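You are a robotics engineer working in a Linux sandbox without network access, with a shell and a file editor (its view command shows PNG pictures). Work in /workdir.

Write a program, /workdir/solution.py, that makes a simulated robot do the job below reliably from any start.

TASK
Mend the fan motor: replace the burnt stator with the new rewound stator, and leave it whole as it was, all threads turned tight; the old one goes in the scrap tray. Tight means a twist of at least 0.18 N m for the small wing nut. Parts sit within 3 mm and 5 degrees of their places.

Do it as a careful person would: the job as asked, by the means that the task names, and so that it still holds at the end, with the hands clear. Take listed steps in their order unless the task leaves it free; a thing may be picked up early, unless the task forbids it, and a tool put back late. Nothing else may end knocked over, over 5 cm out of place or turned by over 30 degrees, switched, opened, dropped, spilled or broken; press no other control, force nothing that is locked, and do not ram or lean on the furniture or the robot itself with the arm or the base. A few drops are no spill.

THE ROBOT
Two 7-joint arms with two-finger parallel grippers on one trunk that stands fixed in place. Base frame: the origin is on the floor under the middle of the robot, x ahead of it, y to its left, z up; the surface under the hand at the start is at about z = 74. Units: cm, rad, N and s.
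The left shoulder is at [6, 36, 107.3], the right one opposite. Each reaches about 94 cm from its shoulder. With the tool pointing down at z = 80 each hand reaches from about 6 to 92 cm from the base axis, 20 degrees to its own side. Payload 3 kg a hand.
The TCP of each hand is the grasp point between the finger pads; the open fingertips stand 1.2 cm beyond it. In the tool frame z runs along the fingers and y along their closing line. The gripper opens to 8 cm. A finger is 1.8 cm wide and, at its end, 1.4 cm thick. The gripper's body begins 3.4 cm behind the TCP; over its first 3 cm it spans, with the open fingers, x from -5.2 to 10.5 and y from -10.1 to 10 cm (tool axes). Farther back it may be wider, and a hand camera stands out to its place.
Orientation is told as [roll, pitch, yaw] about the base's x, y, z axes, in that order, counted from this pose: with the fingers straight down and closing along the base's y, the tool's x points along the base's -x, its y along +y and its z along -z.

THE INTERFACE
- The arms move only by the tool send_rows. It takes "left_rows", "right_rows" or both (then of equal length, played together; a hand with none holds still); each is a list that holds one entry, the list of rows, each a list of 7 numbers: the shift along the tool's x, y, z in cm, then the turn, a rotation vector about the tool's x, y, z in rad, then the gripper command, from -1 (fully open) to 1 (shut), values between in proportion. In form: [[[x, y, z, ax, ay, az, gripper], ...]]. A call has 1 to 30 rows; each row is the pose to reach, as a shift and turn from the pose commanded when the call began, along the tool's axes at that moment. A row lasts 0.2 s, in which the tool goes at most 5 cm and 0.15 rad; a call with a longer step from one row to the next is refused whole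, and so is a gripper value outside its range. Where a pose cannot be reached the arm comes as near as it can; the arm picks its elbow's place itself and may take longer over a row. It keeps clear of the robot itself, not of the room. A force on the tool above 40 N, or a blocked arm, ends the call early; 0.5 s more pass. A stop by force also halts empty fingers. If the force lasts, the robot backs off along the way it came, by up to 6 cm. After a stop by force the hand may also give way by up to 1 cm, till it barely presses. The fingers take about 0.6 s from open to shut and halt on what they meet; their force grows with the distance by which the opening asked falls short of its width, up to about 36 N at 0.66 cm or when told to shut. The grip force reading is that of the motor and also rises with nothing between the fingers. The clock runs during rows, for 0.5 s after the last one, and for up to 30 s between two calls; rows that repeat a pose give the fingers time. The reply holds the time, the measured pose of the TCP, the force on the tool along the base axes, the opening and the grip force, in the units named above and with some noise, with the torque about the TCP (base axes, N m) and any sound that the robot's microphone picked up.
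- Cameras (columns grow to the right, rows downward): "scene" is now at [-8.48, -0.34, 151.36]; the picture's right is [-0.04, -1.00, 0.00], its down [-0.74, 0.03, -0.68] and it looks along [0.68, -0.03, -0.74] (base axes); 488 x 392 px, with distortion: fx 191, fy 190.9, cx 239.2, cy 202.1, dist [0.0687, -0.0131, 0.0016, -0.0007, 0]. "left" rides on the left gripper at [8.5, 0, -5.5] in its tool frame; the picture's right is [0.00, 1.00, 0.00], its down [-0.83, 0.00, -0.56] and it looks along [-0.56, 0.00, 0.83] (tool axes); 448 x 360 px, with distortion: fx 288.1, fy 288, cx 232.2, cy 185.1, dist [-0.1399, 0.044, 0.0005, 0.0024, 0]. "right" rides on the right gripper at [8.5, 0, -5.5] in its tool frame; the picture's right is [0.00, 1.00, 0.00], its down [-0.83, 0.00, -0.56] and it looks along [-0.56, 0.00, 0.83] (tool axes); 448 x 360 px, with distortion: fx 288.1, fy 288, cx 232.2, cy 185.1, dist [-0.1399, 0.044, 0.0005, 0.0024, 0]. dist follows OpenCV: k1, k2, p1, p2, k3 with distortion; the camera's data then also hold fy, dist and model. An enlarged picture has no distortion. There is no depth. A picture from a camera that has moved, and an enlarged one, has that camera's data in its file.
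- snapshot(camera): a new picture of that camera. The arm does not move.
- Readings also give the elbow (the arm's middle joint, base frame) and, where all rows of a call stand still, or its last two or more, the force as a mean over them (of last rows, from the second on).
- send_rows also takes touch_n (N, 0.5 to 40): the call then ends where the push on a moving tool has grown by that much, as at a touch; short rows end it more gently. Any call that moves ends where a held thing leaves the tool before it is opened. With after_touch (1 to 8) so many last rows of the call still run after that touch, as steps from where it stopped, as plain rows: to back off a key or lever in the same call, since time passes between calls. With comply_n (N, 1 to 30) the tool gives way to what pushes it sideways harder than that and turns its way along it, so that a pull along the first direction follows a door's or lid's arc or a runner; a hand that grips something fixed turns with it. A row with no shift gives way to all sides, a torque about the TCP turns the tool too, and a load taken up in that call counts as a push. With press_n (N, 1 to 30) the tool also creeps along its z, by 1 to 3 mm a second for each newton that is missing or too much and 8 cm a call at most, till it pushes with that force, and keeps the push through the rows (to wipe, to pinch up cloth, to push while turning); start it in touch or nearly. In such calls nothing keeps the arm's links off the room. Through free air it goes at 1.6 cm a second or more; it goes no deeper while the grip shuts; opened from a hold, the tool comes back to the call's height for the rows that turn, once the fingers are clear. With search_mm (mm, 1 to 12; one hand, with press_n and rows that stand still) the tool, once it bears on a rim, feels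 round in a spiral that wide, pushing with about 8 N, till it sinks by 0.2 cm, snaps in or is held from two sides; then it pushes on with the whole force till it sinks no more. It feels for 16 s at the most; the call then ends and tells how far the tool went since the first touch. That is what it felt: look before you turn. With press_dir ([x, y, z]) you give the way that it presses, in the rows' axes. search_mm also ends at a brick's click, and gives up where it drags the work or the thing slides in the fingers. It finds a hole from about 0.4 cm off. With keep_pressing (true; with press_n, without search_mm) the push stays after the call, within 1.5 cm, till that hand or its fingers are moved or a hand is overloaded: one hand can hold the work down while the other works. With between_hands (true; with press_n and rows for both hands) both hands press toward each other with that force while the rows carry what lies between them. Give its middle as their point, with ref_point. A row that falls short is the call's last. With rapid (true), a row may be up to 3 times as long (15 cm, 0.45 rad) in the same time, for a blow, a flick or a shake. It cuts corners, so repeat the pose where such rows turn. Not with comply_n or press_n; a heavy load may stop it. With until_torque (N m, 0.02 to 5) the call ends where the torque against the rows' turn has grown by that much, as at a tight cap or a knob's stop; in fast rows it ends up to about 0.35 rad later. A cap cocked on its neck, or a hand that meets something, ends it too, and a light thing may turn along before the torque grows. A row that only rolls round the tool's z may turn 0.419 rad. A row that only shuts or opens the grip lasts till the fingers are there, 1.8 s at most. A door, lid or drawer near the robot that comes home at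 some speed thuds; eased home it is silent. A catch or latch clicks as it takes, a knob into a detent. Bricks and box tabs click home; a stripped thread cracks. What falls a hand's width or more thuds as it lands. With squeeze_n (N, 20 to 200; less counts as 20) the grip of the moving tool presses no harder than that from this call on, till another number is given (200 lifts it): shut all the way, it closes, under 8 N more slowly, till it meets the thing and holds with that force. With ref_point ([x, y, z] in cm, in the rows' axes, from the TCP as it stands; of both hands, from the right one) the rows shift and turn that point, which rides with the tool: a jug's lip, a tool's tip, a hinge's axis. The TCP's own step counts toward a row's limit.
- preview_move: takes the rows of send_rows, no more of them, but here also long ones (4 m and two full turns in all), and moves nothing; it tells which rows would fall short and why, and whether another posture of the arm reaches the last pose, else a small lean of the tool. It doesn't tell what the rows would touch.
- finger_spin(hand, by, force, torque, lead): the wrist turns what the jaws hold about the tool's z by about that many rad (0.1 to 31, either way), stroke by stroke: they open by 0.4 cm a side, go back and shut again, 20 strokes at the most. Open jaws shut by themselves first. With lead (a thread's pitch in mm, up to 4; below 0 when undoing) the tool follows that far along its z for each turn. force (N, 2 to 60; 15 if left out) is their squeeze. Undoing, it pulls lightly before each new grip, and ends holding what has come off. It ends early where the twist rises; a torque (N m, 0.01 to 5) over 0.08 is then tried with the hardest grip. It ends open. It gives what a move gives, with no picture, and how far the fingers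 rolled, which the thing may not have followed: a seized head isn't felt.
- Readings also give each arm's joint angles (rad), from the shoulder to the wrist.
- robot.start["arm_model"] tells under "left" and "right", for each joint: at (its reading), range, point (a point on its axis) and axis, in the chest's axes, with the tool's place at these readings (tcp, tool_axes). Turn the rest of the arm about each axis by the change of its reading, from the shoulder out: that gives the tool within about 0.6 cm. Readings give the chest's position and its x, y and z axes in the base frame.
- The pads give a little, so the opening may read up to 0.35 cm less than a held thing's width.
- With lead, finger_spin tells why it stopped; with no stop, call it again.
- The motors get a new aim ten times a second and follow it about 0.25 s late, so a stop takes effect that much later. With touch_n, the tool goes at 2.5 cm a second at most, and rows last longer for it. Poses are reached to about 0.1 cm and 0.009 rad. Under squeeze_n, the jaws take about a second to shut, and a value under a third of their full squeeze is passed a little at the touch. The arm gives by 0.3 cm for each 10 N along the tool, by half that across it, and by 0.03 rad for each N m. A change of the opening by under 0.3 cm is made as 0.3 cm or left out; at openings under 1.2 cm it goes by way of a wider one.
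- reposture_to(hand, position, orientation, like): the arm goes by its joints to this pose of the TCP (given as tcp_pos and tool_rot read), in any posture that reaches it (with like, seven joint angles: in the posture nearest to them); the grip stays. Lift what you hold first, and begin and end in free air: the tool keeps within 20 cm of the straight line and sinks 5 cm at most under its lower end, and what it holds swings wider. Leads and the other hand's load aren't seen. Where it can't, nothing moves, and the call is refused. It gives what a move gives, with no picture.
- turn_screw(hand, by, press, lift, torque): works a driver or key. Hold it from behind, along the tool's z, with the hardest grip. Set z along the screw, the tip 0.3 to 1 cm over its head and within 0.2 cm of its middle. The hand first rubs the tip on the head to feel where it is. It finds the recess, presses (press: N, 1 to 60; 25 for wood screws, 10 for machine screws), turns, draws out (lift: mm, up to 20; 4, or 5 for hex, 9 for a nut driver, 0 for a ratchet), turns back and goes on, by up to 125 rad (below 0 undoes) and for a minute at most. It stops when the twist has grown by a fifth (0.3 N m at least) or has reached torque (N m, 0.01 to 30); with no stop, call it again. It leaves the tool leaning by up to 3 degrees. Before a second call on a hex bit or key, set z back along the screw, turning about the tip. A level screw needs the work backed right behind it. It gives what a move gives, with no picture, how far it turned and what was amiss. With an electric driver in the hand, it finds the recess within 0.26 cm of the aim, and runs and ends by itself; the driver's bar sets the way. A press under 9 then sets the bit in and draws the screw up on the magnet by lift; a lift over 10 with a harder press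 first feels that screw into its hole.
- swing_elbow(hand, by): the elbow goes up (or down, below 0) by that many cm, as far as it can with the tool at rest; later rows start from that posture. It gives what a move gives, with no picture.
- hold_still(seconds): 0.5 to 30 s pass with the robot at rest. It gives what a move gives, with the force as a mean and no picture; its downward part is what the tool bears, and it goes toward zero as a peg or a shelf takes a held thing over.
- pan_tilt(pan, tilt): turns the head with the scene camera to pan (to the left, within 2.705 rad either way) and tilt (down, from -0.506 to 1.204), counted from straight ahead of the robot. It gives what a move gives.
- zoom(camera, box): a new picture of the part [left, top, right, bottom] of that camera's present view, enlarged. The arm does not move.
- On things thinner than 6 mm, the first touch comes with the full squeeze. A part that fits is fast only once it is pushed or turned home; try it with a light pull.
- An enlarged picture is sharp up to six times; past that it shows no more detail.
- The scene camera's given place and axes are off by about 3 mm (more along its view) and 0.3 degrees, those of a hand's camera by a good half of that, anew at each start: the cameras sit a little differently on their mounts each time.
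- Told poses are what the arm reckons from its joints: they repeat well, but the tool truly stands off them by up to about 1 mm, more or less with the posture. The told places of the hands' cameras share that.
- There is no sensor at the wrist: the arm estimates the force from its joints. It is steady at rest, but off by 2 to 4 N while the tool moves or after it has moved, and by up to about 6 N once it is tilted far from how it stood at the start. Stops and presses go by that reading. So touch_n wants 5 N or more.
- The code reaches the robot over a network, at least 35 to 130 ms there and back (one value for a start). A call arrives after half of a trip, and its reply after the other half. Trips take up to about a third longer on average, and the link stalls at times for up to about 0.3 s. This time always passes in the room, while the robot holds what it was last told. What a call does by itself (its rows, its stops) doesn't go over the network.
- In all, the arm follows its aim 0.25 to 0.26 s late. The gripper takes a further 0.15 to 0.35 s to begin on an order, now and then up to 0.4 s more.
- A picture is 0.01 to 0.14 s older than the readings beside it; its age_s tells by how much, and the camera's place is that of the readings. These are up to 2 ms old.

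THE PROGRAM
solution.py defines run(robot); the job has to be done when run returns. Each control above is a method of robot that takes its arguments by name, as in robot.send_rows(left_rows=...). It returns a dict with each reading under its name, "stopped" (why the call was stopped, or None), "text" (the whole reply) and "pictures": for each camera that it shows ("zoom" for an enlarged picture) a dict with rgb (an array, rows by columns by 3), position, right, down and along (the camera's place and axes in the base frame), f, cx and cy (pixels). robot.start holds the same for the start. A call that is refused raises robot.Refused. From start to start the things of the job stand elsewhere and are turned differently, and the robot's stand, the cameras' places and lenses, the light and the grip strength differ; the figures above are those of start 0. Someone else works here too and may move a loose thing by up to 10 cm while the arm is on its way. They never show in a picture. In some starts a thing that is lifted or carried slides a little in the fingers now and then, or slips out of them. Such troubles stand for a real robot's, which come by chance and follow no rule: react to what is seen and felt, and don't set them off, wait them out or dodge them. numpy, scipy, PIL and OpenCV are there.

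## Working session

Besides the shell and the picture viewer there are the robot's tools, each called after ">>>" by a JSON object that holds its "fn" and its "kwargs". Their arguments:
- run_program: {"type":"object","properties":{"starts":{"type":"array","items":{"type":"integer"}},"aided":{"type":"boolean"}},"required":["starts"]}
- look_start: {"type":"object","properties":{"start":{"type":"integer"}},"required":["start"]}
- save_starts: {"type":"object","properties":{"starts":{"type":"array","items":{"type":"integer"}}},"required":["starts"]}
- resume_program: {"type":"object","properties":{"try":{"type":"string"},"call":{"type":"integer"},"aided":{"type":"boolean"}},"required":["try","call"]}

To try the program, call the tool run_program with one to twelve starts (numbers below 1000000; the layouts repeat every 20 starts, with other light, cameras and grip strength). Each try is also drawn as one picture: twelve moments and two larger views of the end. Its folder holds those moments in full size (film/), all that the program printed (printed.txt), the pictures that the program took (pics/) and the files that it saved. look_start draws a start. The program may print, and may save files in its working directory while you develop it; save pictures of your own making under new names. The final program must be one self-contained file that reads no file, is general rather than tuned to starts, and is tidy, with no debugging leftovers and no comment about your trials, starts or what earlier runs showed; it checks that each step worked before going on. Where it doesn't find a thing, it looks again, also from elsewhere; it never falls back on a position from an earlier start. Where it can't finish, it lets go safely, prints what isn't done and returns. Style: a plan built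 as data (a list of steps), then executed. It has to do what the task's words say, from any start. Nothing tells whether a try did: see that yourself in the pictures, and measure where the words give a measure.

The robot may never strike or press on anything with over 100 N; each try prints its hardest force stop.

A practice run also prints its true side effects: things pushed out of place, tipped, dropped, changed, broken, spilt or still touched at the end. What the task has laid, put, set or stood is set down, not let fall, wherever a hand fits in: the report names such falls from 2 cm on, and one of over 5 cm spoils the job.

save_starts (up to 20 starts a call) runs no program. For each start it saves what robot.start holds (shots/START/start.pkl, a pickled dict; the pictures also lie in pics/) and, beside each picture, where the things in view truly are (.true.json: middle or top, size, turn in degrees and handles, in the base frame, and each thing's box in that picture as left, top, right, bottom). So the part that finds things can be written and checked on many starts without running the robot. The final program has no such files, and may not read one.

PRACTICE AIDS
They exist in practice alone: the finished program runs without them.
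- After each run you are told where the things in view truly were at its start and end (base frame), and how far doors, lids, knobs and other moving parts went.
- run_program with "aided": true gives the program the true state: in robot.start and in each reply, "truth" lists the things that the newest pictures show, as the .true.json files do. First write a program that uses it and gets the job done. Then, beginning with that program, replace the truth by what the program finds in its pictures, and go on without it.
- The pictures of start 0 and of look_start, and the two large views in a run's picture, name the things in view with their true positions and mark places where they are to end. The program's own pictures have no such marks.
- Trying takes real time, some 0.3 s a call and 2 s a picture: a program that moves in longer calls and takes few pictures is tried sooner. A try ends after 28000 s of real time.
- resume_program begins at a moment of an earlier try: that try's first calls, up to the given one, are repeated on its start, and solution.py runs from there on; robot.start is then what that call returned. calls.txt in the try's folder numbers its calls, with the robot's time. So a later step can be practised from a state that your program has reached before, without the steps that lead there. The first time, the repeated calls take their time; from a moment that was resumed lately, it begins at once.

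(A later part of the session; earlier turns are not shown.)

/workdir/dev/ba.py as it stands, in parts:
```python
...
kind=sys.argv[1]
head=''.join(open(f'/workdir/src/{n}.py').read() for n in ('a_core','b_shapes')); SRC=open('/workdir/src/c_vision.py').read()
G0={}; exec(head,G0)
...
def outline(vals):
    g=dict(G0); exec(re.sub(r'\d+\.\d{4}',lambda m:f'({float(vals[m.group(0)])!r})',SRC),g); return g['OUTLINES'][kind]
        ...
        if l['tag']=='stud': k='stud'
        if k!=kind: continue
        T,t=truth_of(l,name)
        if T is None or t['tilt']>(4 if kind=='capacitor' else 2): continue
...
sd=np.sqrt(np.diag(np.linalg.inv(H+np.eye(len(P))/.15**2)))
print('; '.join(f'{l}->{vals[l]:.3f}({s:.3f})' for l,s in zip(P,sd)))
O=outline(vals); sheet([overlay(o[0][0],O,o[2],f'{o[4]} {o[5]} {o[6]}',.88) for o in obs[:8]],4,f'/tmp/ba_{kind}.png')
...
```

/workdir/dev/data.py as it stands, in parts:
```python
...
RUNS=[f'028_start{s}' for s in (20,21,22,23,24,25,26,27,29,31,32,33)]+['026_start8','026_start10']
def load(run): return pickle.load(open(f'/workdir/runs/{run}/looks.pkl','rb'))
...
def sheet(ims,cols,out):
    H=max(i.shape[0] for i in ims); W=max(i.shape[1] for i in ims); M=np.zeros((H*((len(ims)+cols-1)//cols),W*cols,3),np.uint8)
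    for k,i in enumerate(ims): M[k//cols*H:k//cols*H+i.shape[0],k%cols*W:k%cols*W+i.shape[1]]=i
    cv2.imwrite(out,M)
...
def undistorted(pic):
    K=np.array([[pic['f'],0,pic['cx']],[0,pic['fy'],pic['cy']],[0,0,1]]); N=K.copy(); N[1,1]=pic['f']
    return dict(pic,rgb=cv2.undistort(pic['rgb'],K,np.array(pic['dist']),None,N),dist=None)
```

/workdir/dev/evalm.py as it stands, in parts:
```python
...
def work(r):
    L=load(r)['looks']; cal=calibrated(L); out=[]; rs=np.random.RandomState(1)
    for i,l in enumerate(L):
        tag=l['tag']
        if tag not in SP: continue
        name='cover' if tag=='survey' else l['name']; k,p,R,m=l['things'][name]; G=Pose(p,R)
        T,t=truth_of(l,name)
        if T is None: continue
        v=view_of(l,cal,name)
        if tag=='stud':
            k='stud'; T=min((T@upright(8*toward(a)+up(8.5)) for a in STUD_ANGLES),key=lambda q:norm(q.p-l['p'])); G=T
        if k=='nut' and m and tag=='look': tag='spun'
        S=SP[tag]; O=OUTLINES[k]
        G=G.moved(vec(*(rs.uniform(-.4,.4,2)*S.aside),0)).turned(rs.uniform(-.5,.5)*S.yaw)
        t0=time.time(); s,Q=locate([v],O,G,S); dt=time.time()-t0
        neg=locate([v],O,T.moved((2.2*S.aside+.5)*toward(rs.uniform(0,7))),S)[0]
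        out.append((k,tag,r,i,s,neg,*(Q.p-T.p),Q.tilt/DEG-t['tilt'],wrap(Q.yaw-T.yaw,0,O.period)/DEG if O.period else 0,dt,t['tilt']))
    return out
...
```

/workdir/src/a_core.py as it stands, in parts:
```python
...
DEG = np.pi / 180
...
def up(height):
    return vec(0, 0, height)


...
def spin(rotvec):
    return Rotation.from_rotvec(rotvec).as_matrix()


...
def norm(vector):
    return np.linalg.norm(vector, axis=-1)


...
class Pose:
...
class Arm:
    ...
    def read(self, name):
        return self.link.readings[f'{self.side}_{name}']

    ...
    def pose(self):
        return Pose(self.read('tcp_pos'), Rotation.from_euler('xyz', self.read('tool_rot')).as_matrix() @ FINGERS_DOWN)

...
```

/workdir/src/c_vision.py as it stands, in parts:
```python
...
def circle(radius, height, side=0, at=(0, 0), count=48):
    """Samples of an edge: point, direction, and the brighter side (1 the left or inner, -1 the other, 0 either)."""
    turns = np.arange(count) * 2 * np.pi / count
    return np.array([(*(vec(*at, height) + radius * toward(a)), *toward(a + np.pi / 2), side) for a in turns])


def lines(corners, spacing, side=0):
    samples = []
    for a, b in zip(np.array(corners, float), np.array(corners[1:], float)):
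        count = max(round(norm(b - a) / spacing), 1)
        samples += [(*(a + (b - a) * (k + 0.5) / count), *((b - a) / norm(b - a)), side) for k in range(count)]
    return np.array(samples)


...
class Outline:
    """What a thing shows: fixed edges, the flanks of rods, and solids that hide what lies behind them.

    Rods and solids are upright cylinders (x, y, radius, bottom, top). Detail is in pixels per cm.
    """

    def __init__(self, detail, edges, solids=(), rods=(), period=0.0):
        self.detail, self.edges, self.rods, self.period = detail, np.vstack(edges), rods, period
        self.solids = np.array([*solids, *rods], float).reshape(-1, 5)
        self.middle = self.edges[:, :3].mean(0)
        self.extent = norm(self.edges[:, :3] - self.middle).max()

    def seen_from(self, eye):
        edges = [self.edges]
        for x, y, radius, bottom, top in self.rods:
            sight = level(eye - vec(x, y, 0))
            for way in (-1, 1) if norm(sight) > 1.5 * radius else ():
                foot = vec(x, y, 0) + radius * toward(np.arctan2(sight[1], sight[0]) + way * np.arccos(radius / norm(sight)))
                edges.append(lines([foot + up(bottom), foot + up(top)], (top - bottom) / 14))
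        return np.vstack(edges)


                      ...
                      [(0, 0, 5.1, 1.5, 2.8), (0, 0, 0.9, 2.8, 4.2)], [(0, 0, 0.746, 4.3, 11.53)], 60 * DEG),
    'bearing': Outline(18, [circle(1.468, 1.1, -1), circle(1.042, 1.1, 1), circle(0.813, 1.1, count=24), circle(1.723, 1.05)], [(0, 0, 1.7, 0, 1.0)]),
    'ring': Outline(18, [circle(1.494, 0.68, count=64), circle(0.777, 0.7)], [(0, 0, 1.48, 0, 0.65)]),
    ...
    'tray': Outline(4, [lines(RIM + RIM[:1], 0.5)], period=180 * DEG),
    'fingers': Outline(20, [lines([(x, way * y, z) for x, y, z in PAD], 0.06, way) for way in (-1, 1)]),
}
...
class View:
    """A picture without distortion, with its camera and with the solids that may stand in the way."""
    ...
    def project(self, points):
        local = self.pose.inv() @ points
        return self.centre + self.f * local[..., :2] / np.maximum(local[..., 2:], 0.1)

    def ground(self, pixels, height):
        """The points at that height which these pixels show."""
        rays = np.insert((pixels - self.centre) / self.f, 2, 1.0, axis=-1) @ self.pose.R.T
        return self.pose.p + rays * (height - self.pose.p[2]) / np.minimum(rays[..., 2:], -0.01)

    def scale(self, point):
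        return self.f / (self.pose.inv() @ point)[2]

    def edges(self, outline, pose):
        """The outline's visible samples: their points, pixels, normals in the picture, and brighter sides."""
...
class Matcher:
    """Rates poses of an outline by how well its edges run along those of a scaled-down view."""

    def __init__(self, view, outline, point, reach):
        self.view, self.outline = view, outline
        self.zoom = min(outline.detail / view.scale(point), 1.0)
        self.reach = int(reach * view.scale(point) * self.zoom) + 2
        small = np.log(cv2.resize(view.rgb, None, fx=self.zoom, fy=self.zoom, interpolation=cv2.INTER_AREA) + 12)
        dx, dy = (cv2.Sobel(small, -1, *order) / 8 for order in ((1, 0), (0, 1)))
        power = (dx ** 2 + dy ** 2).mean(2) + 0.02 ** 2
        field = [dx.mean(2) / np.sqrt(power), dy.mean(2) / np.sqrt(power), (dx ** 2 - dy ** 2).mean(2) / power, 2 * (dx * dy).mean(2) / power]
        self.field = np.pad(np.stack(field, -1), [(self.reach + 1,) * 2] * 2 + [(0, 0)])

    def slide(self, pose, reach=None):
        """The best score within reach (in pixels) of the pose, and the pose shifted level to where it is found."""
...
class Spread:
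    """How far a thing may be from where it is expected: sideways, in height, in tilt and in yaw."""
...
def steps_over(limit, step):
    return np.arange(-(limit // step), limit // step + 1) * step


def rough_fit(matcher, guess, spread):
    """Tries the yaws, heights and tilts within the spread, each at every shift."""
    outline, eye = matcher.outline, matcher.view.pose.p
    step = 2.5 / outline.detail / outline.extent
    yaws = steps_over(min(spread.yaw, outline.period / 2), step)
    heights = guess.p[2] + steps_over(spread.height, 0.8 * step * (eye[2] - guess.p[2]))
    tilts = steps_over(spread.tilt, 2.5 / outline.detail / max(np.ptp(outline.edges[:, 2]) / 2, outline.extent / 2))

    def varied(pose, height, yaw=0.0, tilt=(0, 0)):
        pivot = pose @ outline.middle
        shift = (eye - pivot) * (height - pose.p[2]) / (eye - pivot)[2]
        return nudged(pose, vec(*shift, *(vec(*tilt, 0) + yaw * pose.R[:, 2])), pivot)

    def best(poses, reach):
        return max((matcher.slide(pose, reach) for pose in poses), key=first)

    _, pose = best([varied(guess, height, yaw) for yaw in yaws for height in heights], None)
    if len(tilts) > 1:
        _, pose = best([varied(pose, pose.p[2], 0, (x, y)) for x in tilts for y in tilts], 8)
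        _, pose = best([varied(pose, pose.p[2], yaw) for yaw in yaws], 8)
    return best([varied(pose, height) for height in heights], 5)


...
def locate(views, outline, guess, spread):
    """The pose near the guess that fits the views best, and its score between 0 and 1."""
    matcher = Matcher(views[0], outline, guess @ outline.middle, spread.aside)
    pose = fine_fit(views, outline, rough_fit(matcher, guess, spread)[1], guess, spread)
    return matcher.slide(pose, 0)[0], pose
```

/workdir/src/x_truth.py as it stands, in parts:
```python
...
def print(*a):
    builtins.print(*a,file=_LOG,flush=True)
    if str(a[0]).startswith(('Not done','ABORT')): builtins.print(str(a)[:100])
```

View /tmp/a.png

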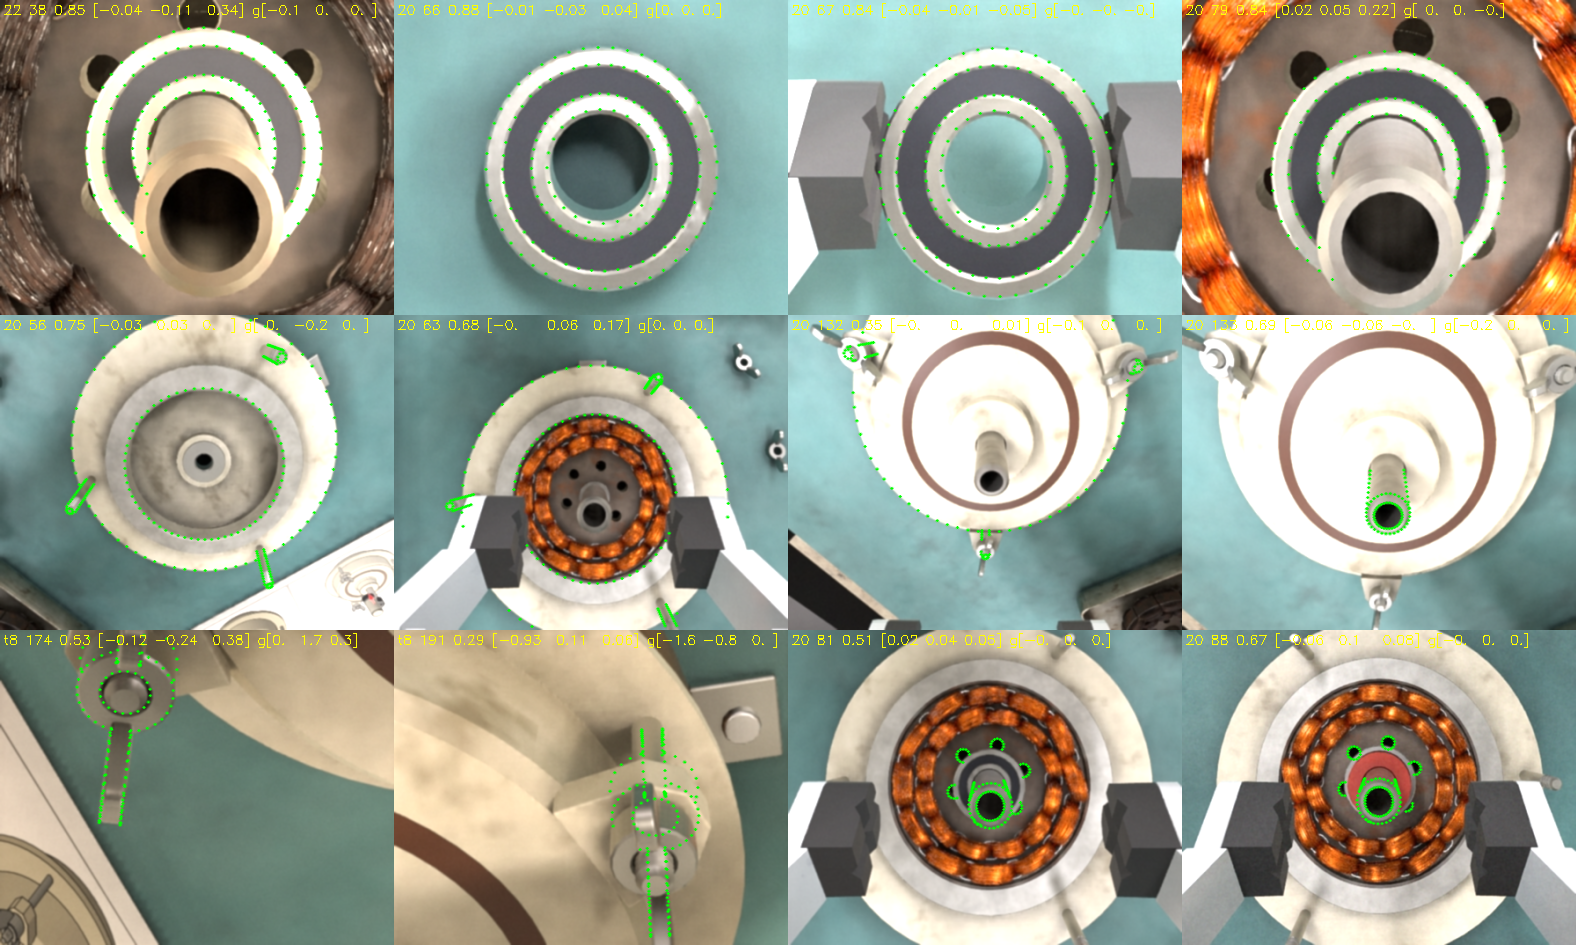

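```bash
cd /workdir; python3 - <<'E'
s=open('src/c_vision.py').read()
s=s.replace("[circle(1.468, 1.1, -1), circle(1.042, 1.1, 1), circle(0.813, 1.1, count=24), circle(1.723, 1.05)], [(0, 0, 1.7, 0, 1.0)]","[circle(1.4801, 0.9601, -1), circle(1.0501, 0.9602, 1), circle(0.8101, 0.9603, count=24), circle(1.7401, 0.9604)], [(0, 0, 1.7, 0, 0.5)]")
open('src/c_vision.py','w').write(s)
s=open('dev/ba.py').read()
s=s.replace("        if k!=kind: continue\n","        if k!=kind or (l['tag']=='sliding' and i%5) or (l['tag']=='held' and kind=='bearing' and i%2): continue\n")
s=s.replace("print('; '.join(","for tg in set(o[6] for o in obs): print(tg,np.round(np.mean([e for e,o in zip(E,obs) if o[6]==tg],0),2))\nprint('; '.join(")
open('dev/ba.py','w').write(s)
E
python3 dev/ba.py bearing; python3 - <<'E'
exec(open('/workdir/dev/data.py').read())
ims=[]
for r,i in (('028_start22',38),('028_start20',66),('028_start20',67),('028_start20',79),('028_start26',38),('028_start33',38)):
    L=load(r)['looks']; ims.append(cv2.resize(np.ascontiguousarray(L[i]['pic']['rgb'][30:330,60:390,::-1]),None,fx=1.6,fy=1.6,interpolation=cv2.INTER_CUBIC))
sheet(ims,3,'/tmp/a.png')
E
```

```text
110 looks 8 parameters
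0 mean [-0.012 -0.015  0.018  0.259 -0.012 -0.   ] std [0.036 0.057 0.067 0.502 0.196 0.001] score [0.59 0.83 0.9 ]
6 mean [-0.011  0.01  -0.003  0.472 -0.139  0.   ] std [0.037 0.054 0.076 0.965 0.501 0.002] score [0.6  0.83 0.9 ]
sliding [-0.01 -0.01 -0.01  1.03 -0.07  0.  ]
held [-0.01  0.04 -0.01  0.47 -0.35  0.  ]
look [-0.01  0.    0.01 -0.09  0.   -0.  ]
0.8101->0.818(0.002); 0.9601->0.790(0.024); 0.9602->0.828(0.024); 0.9603->0.673(0.024); 0.9604->0.917(0.024); 1.0501->1.066(0.002); 1.4801->1.507(0.003); 1.7401->1.752(0.003)
```

View /tmp/a.png

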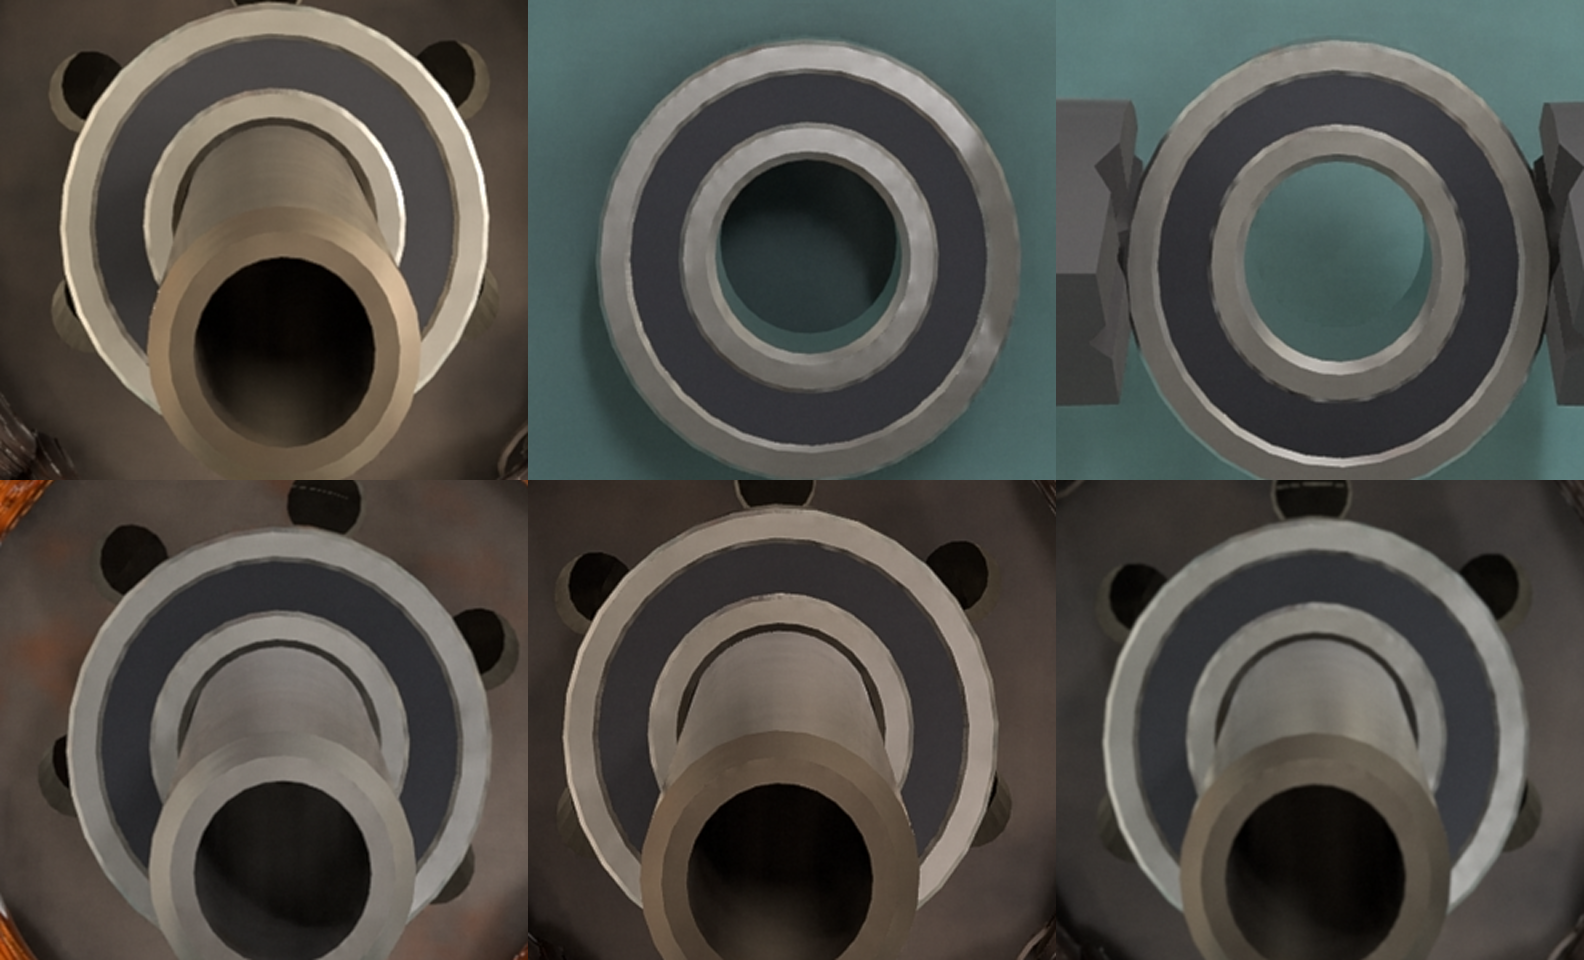

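```bash
cd /workdir; python3 - <<'E'
s=open('src/c_vision.py').read()
s=s.replace("[circle(1.4801, 0.9601, -1), circle(1.0501, 0.9602, 1), circle(0.8101, 0.9603, count=24), circle(1.7401, 0.9604)], [(0, 0, 1.7, 0, 0.5)]","[circle(1.507, 0.79, -1), circle(1.066, 0.83, 1), circle(0.818, 0.67, count=24), circle(1.752, 0.92)], [(0, 0, 1.7, 0, 0.65)]")
open('src/c_vision.py','w').write(s)
s=open('dev/evalm.py').read()
s=s.replace("        if T is None: continue\n","        if T is None or (len(sys.argv)>1 and k not in sys.argv[1:]): continue\n")
s=s.replace("neg=locate(","neg=0 if i%4 else locate(")
open('dev/evalm.py','w').write(s)
E
time python3 dev/evalm.py bearing
```

```text
bearing   held    n=116 score 0.53 0.55 0.84 neg 0.00 0.22 0.29 xy 0.07 0.14 0.17 z -0.16 -0.03 0.04 tilt -2.65 1.98 3.67 yaw 0.0 t 0.04
bearing   look    n= 66 score 0.76 0.79 0.85 neg 0.00 0.16 0.31 xy 0.05 0.11 0.14 z -0.26 0.05 0.17 tilt -0.81 0.30 1.24 yaw 0.0 t 0.05
bearing   sliding n=328 score 0.06 0.71 0.78 neg 0.00 0.33 0.56 xy 0.05 0.14 0.93 z -1.19 0.03 1.98 tilt -18.89 -1.06 1.17 yaw 0.0 t 0.04
[('bearing', 'sliding', '25', 42, 0.45, [-0.17, 0.27, -1.19], 10), ('bearing', 'sliding', '25', 43, 0.06, [-0.02, 0.93, 1.98], 19), ('bearing', 'sliding', '25', 44, 0.45, [-0.22, 0.13, -1.16], 13)]
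real	0m20.339s
user	0m25.710s
sys	0m0.465s
```

```bash
cd /workdir; grep -l "left the fingers\|left the tool\|leaves the tool" runs/*/log.txt runs/*/printed.txt 2>/dev/null; for f in $(grep -l "left the fingers" runs/*/log.txt); do echo "== $f"; grep -B4 -A3 -m1 "left the fingers" $f | sed -e 's/  */ /g' | cut -c1-230; done; echo; grep -n "MOVED" runs/028*/log.txt | cut -c1-170 | head -30
```

```text
runs/025_start1/log.txt
runs/025_start10/log.txt
runs/026_start18/log.txt
runs/026_start8/log.txt
runs/028_start24/log.txt
runs/028_start25/log.txt
runs/028_start27/log.txt
runs/007_start0/printed.txt
runs/009_start0/printed.txt
runs/015_start10/printed.txt
== runs/025_start1/log.txt
 367.8 l [('touch_n', 6)] p=[33.51 42.42 75.52] yaw=88.8 F=[3.1 1.8 3.4] Tz=-0.26 w=3.33 stopped in row 5 (left hand): the force on the tool changed by as much as was asked; the commanded pose now li
 369.0 l [('touch_n', 8)] p=[33.5 42.38 75.52] yaw=88.8 F=[2. 1.3 1.8] Tz=-0.1 w=3.33 stopped in row 3 (left hand): the force on the tool changed by as much as was asked; the commanded pose now li
pull off bearing, recovering: the bearing met something above the mat
 choose bearing left yaw 90 -> [-15. 32.5 74. ] yaw 90
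pull off bearing: the bearing left the fingers
 FOUND {'name': 'upper bearing', 'centre': [33.5, 42.5, 74.5], 'size': [3.5, 3.5, 1.1], 'yaw': -78.0, 'tilt': 0, 'foot_top_z': [74.0, 75.1]}
 choose bearing left yaw 90 -> [-15. 32.5 74. ] yaw 90
 see 384.6 l bearing [33.5 42.5 73.98] yaw 12 tilt 0 d=[0. 0. 0.] w=5.21 F=[2.6 2.8 1.5]
== runs/025_start10/log.txt
 361.3 l [('touch_n', 6)] p=[46.45 50.01 75.51] yaw=89.8 F=[0.8 0.1 0.5] Tz=-0.35 w=3.33 stopped in row 5 (left hand): the force on the tool changed by as much as was asked; the commanded pose now li
 362.5 l [('touch_n', 8)] p=[46.46 49.96 75.51] yaw=89.7 F=[0.2 0.4 1. ] Tz=-0.33 w=3.33 stopped in row 3 (left hand): the force on the tool changed by as much as was asked; the commanded pose now li
pull off bearing, recovering: the bearing met something above the mat
 choose bearing left yaw 90 -> [-17. 40. 74.] yaw 90
pull off bearing: the bearing left the fingers
 FOUND {'name': 'upper bearing', 'centre': [46.7, 50.7, 74.5], 'size': [3.5, 3.5, 1.1], 'yaw': -77.0, 'tilt': 0, 'foot_top_z': [74.0, 75.1]}
 choose bearing left yaw 90 -> [-17. 40. 74.] yaw 90
 see 378.6 l bearing [46.7 50.7 73.98] yaw 13 tilt 0 d=[0. 0. 0.] w=5.2 F=[ 1.6 -0.2 1.9]
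== runs/026_start18/log.txt
 207.6 r [('touch_n', 12)] p=[61.49 -9.58 85.38] yaw=10.2 F=[-0.2 -0.8 1.1] Tz=-0.02 w=4.65 
 see 215.0 r held first nut [61.5 -9.6 84.6] yaw 99 tilt 0 d=[ 0.01 -0. -0.01] w=3.31 F=[-1.2 -0.1 0.2]
 choose first nut right yaw 10 -> [-15. -2.5 74. ] yaw 10
 219.8 r [] p=[ 38.52 -12.49 84.73] yaw=10.1 F=[ 1. 0.7 -0.8] Tz=0.05 w=0.0 stopped in row 13 (right hand): the held thing left the tool; the commanded pose is now the measured one
unscrew first nut: the first nut left the fingers
 FOUND {'name': 'small wing nut', 'centre': [38.6, -12.5, 74.9], 'size': [3.4, 1.4, 1.8], 'yaw': 100.0, 'tilt': 0, 'foot_top_z': [74.0, 75.8]}
 choose first nut right yaw 10 -> [-15. -2.5 74. ] yaw 10
 see 236.7 r first nut [ 38.6 -12.5 74. ] yaw 100 tilt 0 d=[0. 0. 0.] w=4.56 F=[-0.2 0.2 -0.1]
== runs/026_start8/log.txt
 see 1627.3 l capacitor [30.47 25. 73.97] yaw -61 tilt 0 d=[0. 0. 0.] w=4.56 F=[-1.5 1. 0.1]
 1630.5 l [('touch_n', 12)] p=[31.99 22.22 77.65] yaw=-60.6 F=[-0.4 0.7 0.1] Tz=0.14 w=4.56 
 see 1637.6 l held capacitor [30.47 25. 76.93] yaw -61 tilt 0 d=[-0.01 -0.02 -0.02] w=2.69 F=[ 0.1 0.3 -1.3]
 1639.0 l [] p=[31.96 22.25 83.4 ] yaw=-61.1 F=[-0.6 1.8 -2.1] Tz=-0.16 w=0.0 stopped in row 2 (left hand): the held thing left the tool; the commanded pose is now the measured one
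fit capacitor: the capacitor left the fingers
 FOUND {'name': 'clip-on capacitor', 'centre': [31.6, 22.3, 76.6], 'size': [5.8, 3.0, 5.1], 'yaw': -58.0, 'tilt': 0, 'foot_top_z': [74.0, 79.1]}
 choose capacitor left yaw -58 -> [ 0. 0. 84.2] yaw -129
 see 1662.0 l housing [43.2 10.2 74. ] yaw -9 tilt 0 d=[0. 0. 0.] w=8.0 F=[-1. 1.9 -0.7]
== runs/028_start24/log.txt
 see 733.7 l first nut [46.5 7.5 74. ] yaw 59 tilt 0 d=[0. 0. 0.] w=4.54 F=[ 1.4 -2.2 -1.5]
 736.1 l [('touch_n', 12)] p=[46.53 7.45 76.31] yaw=-30.8 F=[-0.9 -0.6 -0.4] Tz=0.16 w=4.54 
 see 743.0 l held first nut [46.5 7.5 77. ] yaw 59 tilt 0 d=[ 0.03 -0.05 -0.02] w=3.33 F=[ 0. -1.7 -2.4]
 745.0 l [] p=[51.32 7.14 87.21] yaw=-35.5 F=[-0.8 -1.4 -0.7] Tz=-0.06 w=0.0 stopped in row 3 (left hand): the held thing left the tool; the commanded pose is now the measured one
screw on first nut: the first nut left the fingers
 FOUND {'name': 'small wing nut', 'centre': [46.8, 8.5, 74.6], 'size': [3.4, 1.4, 1.8], 'yaw': 58.0, 'tilt': 118, 'foot_top_z': [73.5, 75.6]}
ABORT tipped

runs/028_start25/log.txt:75:   MOVED 402.9 burnt stator [58.4, -5.1, 83.2] -> [58.4, -5.2, 83.8] 10
runs/028_start25/log.txt:78:   MOVED 405.6 burnt stator [58.4, -5.2, 83.8] -> [58.6, -6.0, 83.2] 19
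runs/028_start25/log.txt:80:   MOVED 415.3 burnt stator [58.6, -6.0, 83.2] -> [58.4, -5.3, 83.7] 12
runs/028_start25/log.txt:88:   MOVED 456.2 burnt stator [58.5, -5.0, 83.3] -> [58.5, -4.6, 82.8] 0
runs/028_start29/log.txt:150:   MOVED 611.5 top cover [46.3, -12.4, 76.5] -> [43.8, -18.8, 76.5] 0
```

```bash
cd /workdir; grep -n -B7 -A6 "passed its limit" runs/028_start29/log.txt | sed -e 's/  */ /g' | cut -c1-200 | tail -32
```

```text
140-done: 14 fit thrust ring t=583.8 calls=406
141- choose cover right yaw -90 -> [ 0. 0. 79.2] yaw -91
142- see 594.7 r housing [58.5 10.4 74. ] yaw -0 tilt 0 d=[0. 0. 0.] w=4.0 F=[-0.5 -0.1 0.9]
143- see 594.7 r rewound stator [58.5 10.5 76.97] yaw 1 tilt 0 d=[0. 0. 0.] w=4.0 F=[-0.5 -0.1 0.9]
144- choose cover right yaw -90 -> [ 0. 0. 79.2] yaw -91
145- see 598.7 r cover [ 45.37 -12.42 74. ] yaw 1 tilt 0 d=[0. 0. 0.] w=6.5 F=[-0.3 0.6 -0.3]
146- 601.7 r [('touch_n', 12)] p=[ 45.38 -12.39 79.39] yaw=-90.1 F=[-0.3 0.8 5.8] Tz=-0.01 w=6.5 
147: 604.2 r [] p=[ 45.52 -12.47 79.23] yaw=-90.5 F=[-11.2 0.4 27.1] Tz=-0.64 w=6.5 stopped in row 1 (right hand): the force on the tool passed its limit at 47 N (the readings are from after the
148:fit cover: the right arm stopped: stopped in row 1 (right hand): the force on the tool passed its limit at 47 N (the readings are from
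149- choose cover right yaw -90 -> [ 0. 0. 79.2] yaw -91
150- MOVED 611.5 top cover [46.3, -12.4, 76.5] -> [43.8, -18.8, 76.5] 0
151- see 611.5 r housing [58.5 10.4 74. ] yaw -0 tilt 0 d=[0. 0. 0.] w=7.99 F=[ 0.4 -1.3 0. ]
152- see 611.5 r rewound stator [58.5 10.5 76.97] yaw 1 tilt 0 d=[0. 0. 0.] w=7.99 F=[ 0.4 -1.3 0. ]
153- choose cover right yaw -90 -> [ 0. 0. 79.2] yaw -91
154- see 615.3 r cover [ 42.87 -18.8 74. ] yaw -0 tilt 0 d=[-2.5 -6.38 0. ] w=6.5 F=[-0.2 1.4 0.1]
```

```bash
cd /workdir; python3 - <<'E'
s=open('src/c_vision.py').read()
s=s.replace('''    Rods and solids are upright cylinders (x, y, radius, bottom, top). Detail is in pixels per cm.
    """

    def __init__(self, detail, edges, solids=(), rods=(), period=0.0):
        self.detail, self.edges, self.rods, self.period = detail, np.vstack(edges), rods, period
        self.solids = np.array([*solids, *rods], float).reshape(-1, 5)
        self.middle = self.edges[:, :3].mean(0)
        self.extent = norm(self.edges[:, :3] - self.middle).max()
''','''    Rods and solids are upright cylinders (x, y, radius, bottom, top). Detail is in pixels per cm.
    The outline repeats after a turn by the period; a fit counts from the least score on.
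    """

    def __init__(self, detail, least, edges, solids=(), rods=(), period=0.0):
        self.detail, self.least, self.edges, self.rods, self.period = detail, least, np.vstack(edges), rods, period
        self.solids = np.array([*solids, *rods], float).reshape(-1, 5)
        self.middle = self.edges[:, :3].mean(0)
        self.extent = norm(self.edges[:, :3] - self.middle).max()
        rims = [circle(radius, z, at=(x, y), count=16) for x, y, radius, *ends in self.solids for z in ends]
        self.points = np.vstack([np.zeros((1, 7)), self.edges, *rims])[:, :3]
''')
for k,d,l in (('housing',7,.45),('stator',8,.42),('bearing',18,.42),('ring',18,.5),('cover',8,.5),('capacitor',14,.5),('nut',22,.38),('stud',30,.38),('tray',4,.5),('fingers',20,.6)):
    s=s.replace(f"'{k}': Outline({d}, ",f"'{k}': Outline({d}, {l}, ")
s=s.replace("    'fingers': Outline(","    'leaflet': Outline(2, 0.45, [lines([(0, -21, 0), (0, 21, 0), (13.5, 21, 26.5), (13.5, -21, 26.5), (0, -21, 0)], 0.8, -1)], period=360 * DEG),\n    'fingers': Outline(")
s=s.replace('''    def __init__(self, view, outline, point, reach):
        self.view, self.outline = view, outline
        self.zoom = min(outline.detail / view.scale(point), 1.0)
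''','''    def __init__(self, view, outline, point, reach, coarse=1.0):
        self.view, self.outline = view, outline
        self.zoom = min(outline.detail / coarse / view.scale(point), 1.0)
        self.step = 2.5 / (self.zoom * view.scale(point) * outline.extent)
''')
s=s.replace('''    outline, eye = matcher.outline, matcher.view.pose.p
    step = 2.5 / outline.detail / outline.extent
''','''    outline, eye, step = matcher.outline, matcher.view.pose.p, matcher.step
''')
s=s.replace("tilts = steps_over(spread.tilt, 2.5 / outline.detail / max(np.ptp(outline.edges[:, 2]) / 2, outline.extent / 2))","tilts = steps_over(spread.tilt, 2 * step * outline.extent / max(np.ptp(outline.edges[:, 2]), outline.extent))")
s=s.rstrip()+'''


def scan(view, outline, point, reach, tilts=(0,)):
    """The best fit of a thing that rests on the point's level, at one of the tilts and in any yaw."""
    matcher, fits = Matcher(view, outline, point, reach, 1.6), []
    for tilt in tilts:
        for yaw in np.arange(0, 2 * np.pi if tilt else outline.period + 1e-3, matcher.step):
            turn = spin(up(yaw)) @ spin((tilt * DEG, 0, 0))
            height = point[2] - (outline.points @ turn[2]).min() + turn[2] @ outline.middle
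            fits.append(matcher.slide(Pose(view.ground(view.project(point), height) - turn @ outline.middle, turn)))
    near = Spread(0.1 * outline.extent, 0.1 * outline.extent, 2 if len(tilts) == 1 else 14, 6)
    return max((locate([view], outline, pose, near) for _, pose in sorted(fits, key=first)[-4:]), key=first)
'''
open('src/c_vision.py','w').write(s)
E
cat > /tmp/s1.py <<'E'
exec(open('/workdir/dev/data.py').read())
import time
GRID=.4
def plan(view,table=74.):
    cells=np.stack(np.meshgrid(np.arange(10,110,GRID),np.arange(-75,75,GRID),[table],indexing='ij'),-1)[:,:,0]
    px=view.project(cells); shown=((px>1)&(px<view.size-2)).all(-1)
    k=view.scale(view.ground(view.size/2,table))*GRID
    col=np.log(cv2.remap(cv2.GaussianBlur(view.rgb,(0,0),k/3),px.astype(np.float32),None,cv2.INTER_LINEAR)+12)
    green=col[...,1]-col[...,0]; g=np.percentile(green[shown],80)
    light=np.uint8(col.mean(-1)*44); dev=abs(light.astype(float)-cv2.medianBlur(light,15))/44
    return col,shown,green/g,dev,g
ims=[]
for r in RUNS[:6]:
    L=load(r)['looks']
    pics=[undistorted(L[4]['pic'])]+([l['pic'] for l in L if l['tag']=='search' and 'hand' in l] or [[l['pic'] for l in L if l['name']=='housing' and l['tag']=='look'][1] for L in [[x for x in L if 'name' in x]]])
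    for p in pics:
        v=View(p); col,shown,g,dev,G=plan(v); print(r,round(G,2))
        im=np.clip((np.exp(col)-12)[...,::-1]*1.2,0,255).astype(np.uint8); m=im*0
        m[...,2]=255*((g<.55)&shown); m[...,1]=255*((dev>.25)&shown); m[...,0]=80*shown
        ims+=[im[::-1,::-1],m[::-1,::-1]]
sheet(ims,4,'/tmp/a.png')
E
python3 /tmp/s1.py
```

```text
028_start20 0.3
028_start20 0.24
028_start21 0.29
028_start21 0.17
028_start22 0.21
028_start22 0.2
028_start23 0.27
028_start23 0.24
028_start24 0.26
028_start24 0.27
028_start25 0.3
028_start25 0.3
```

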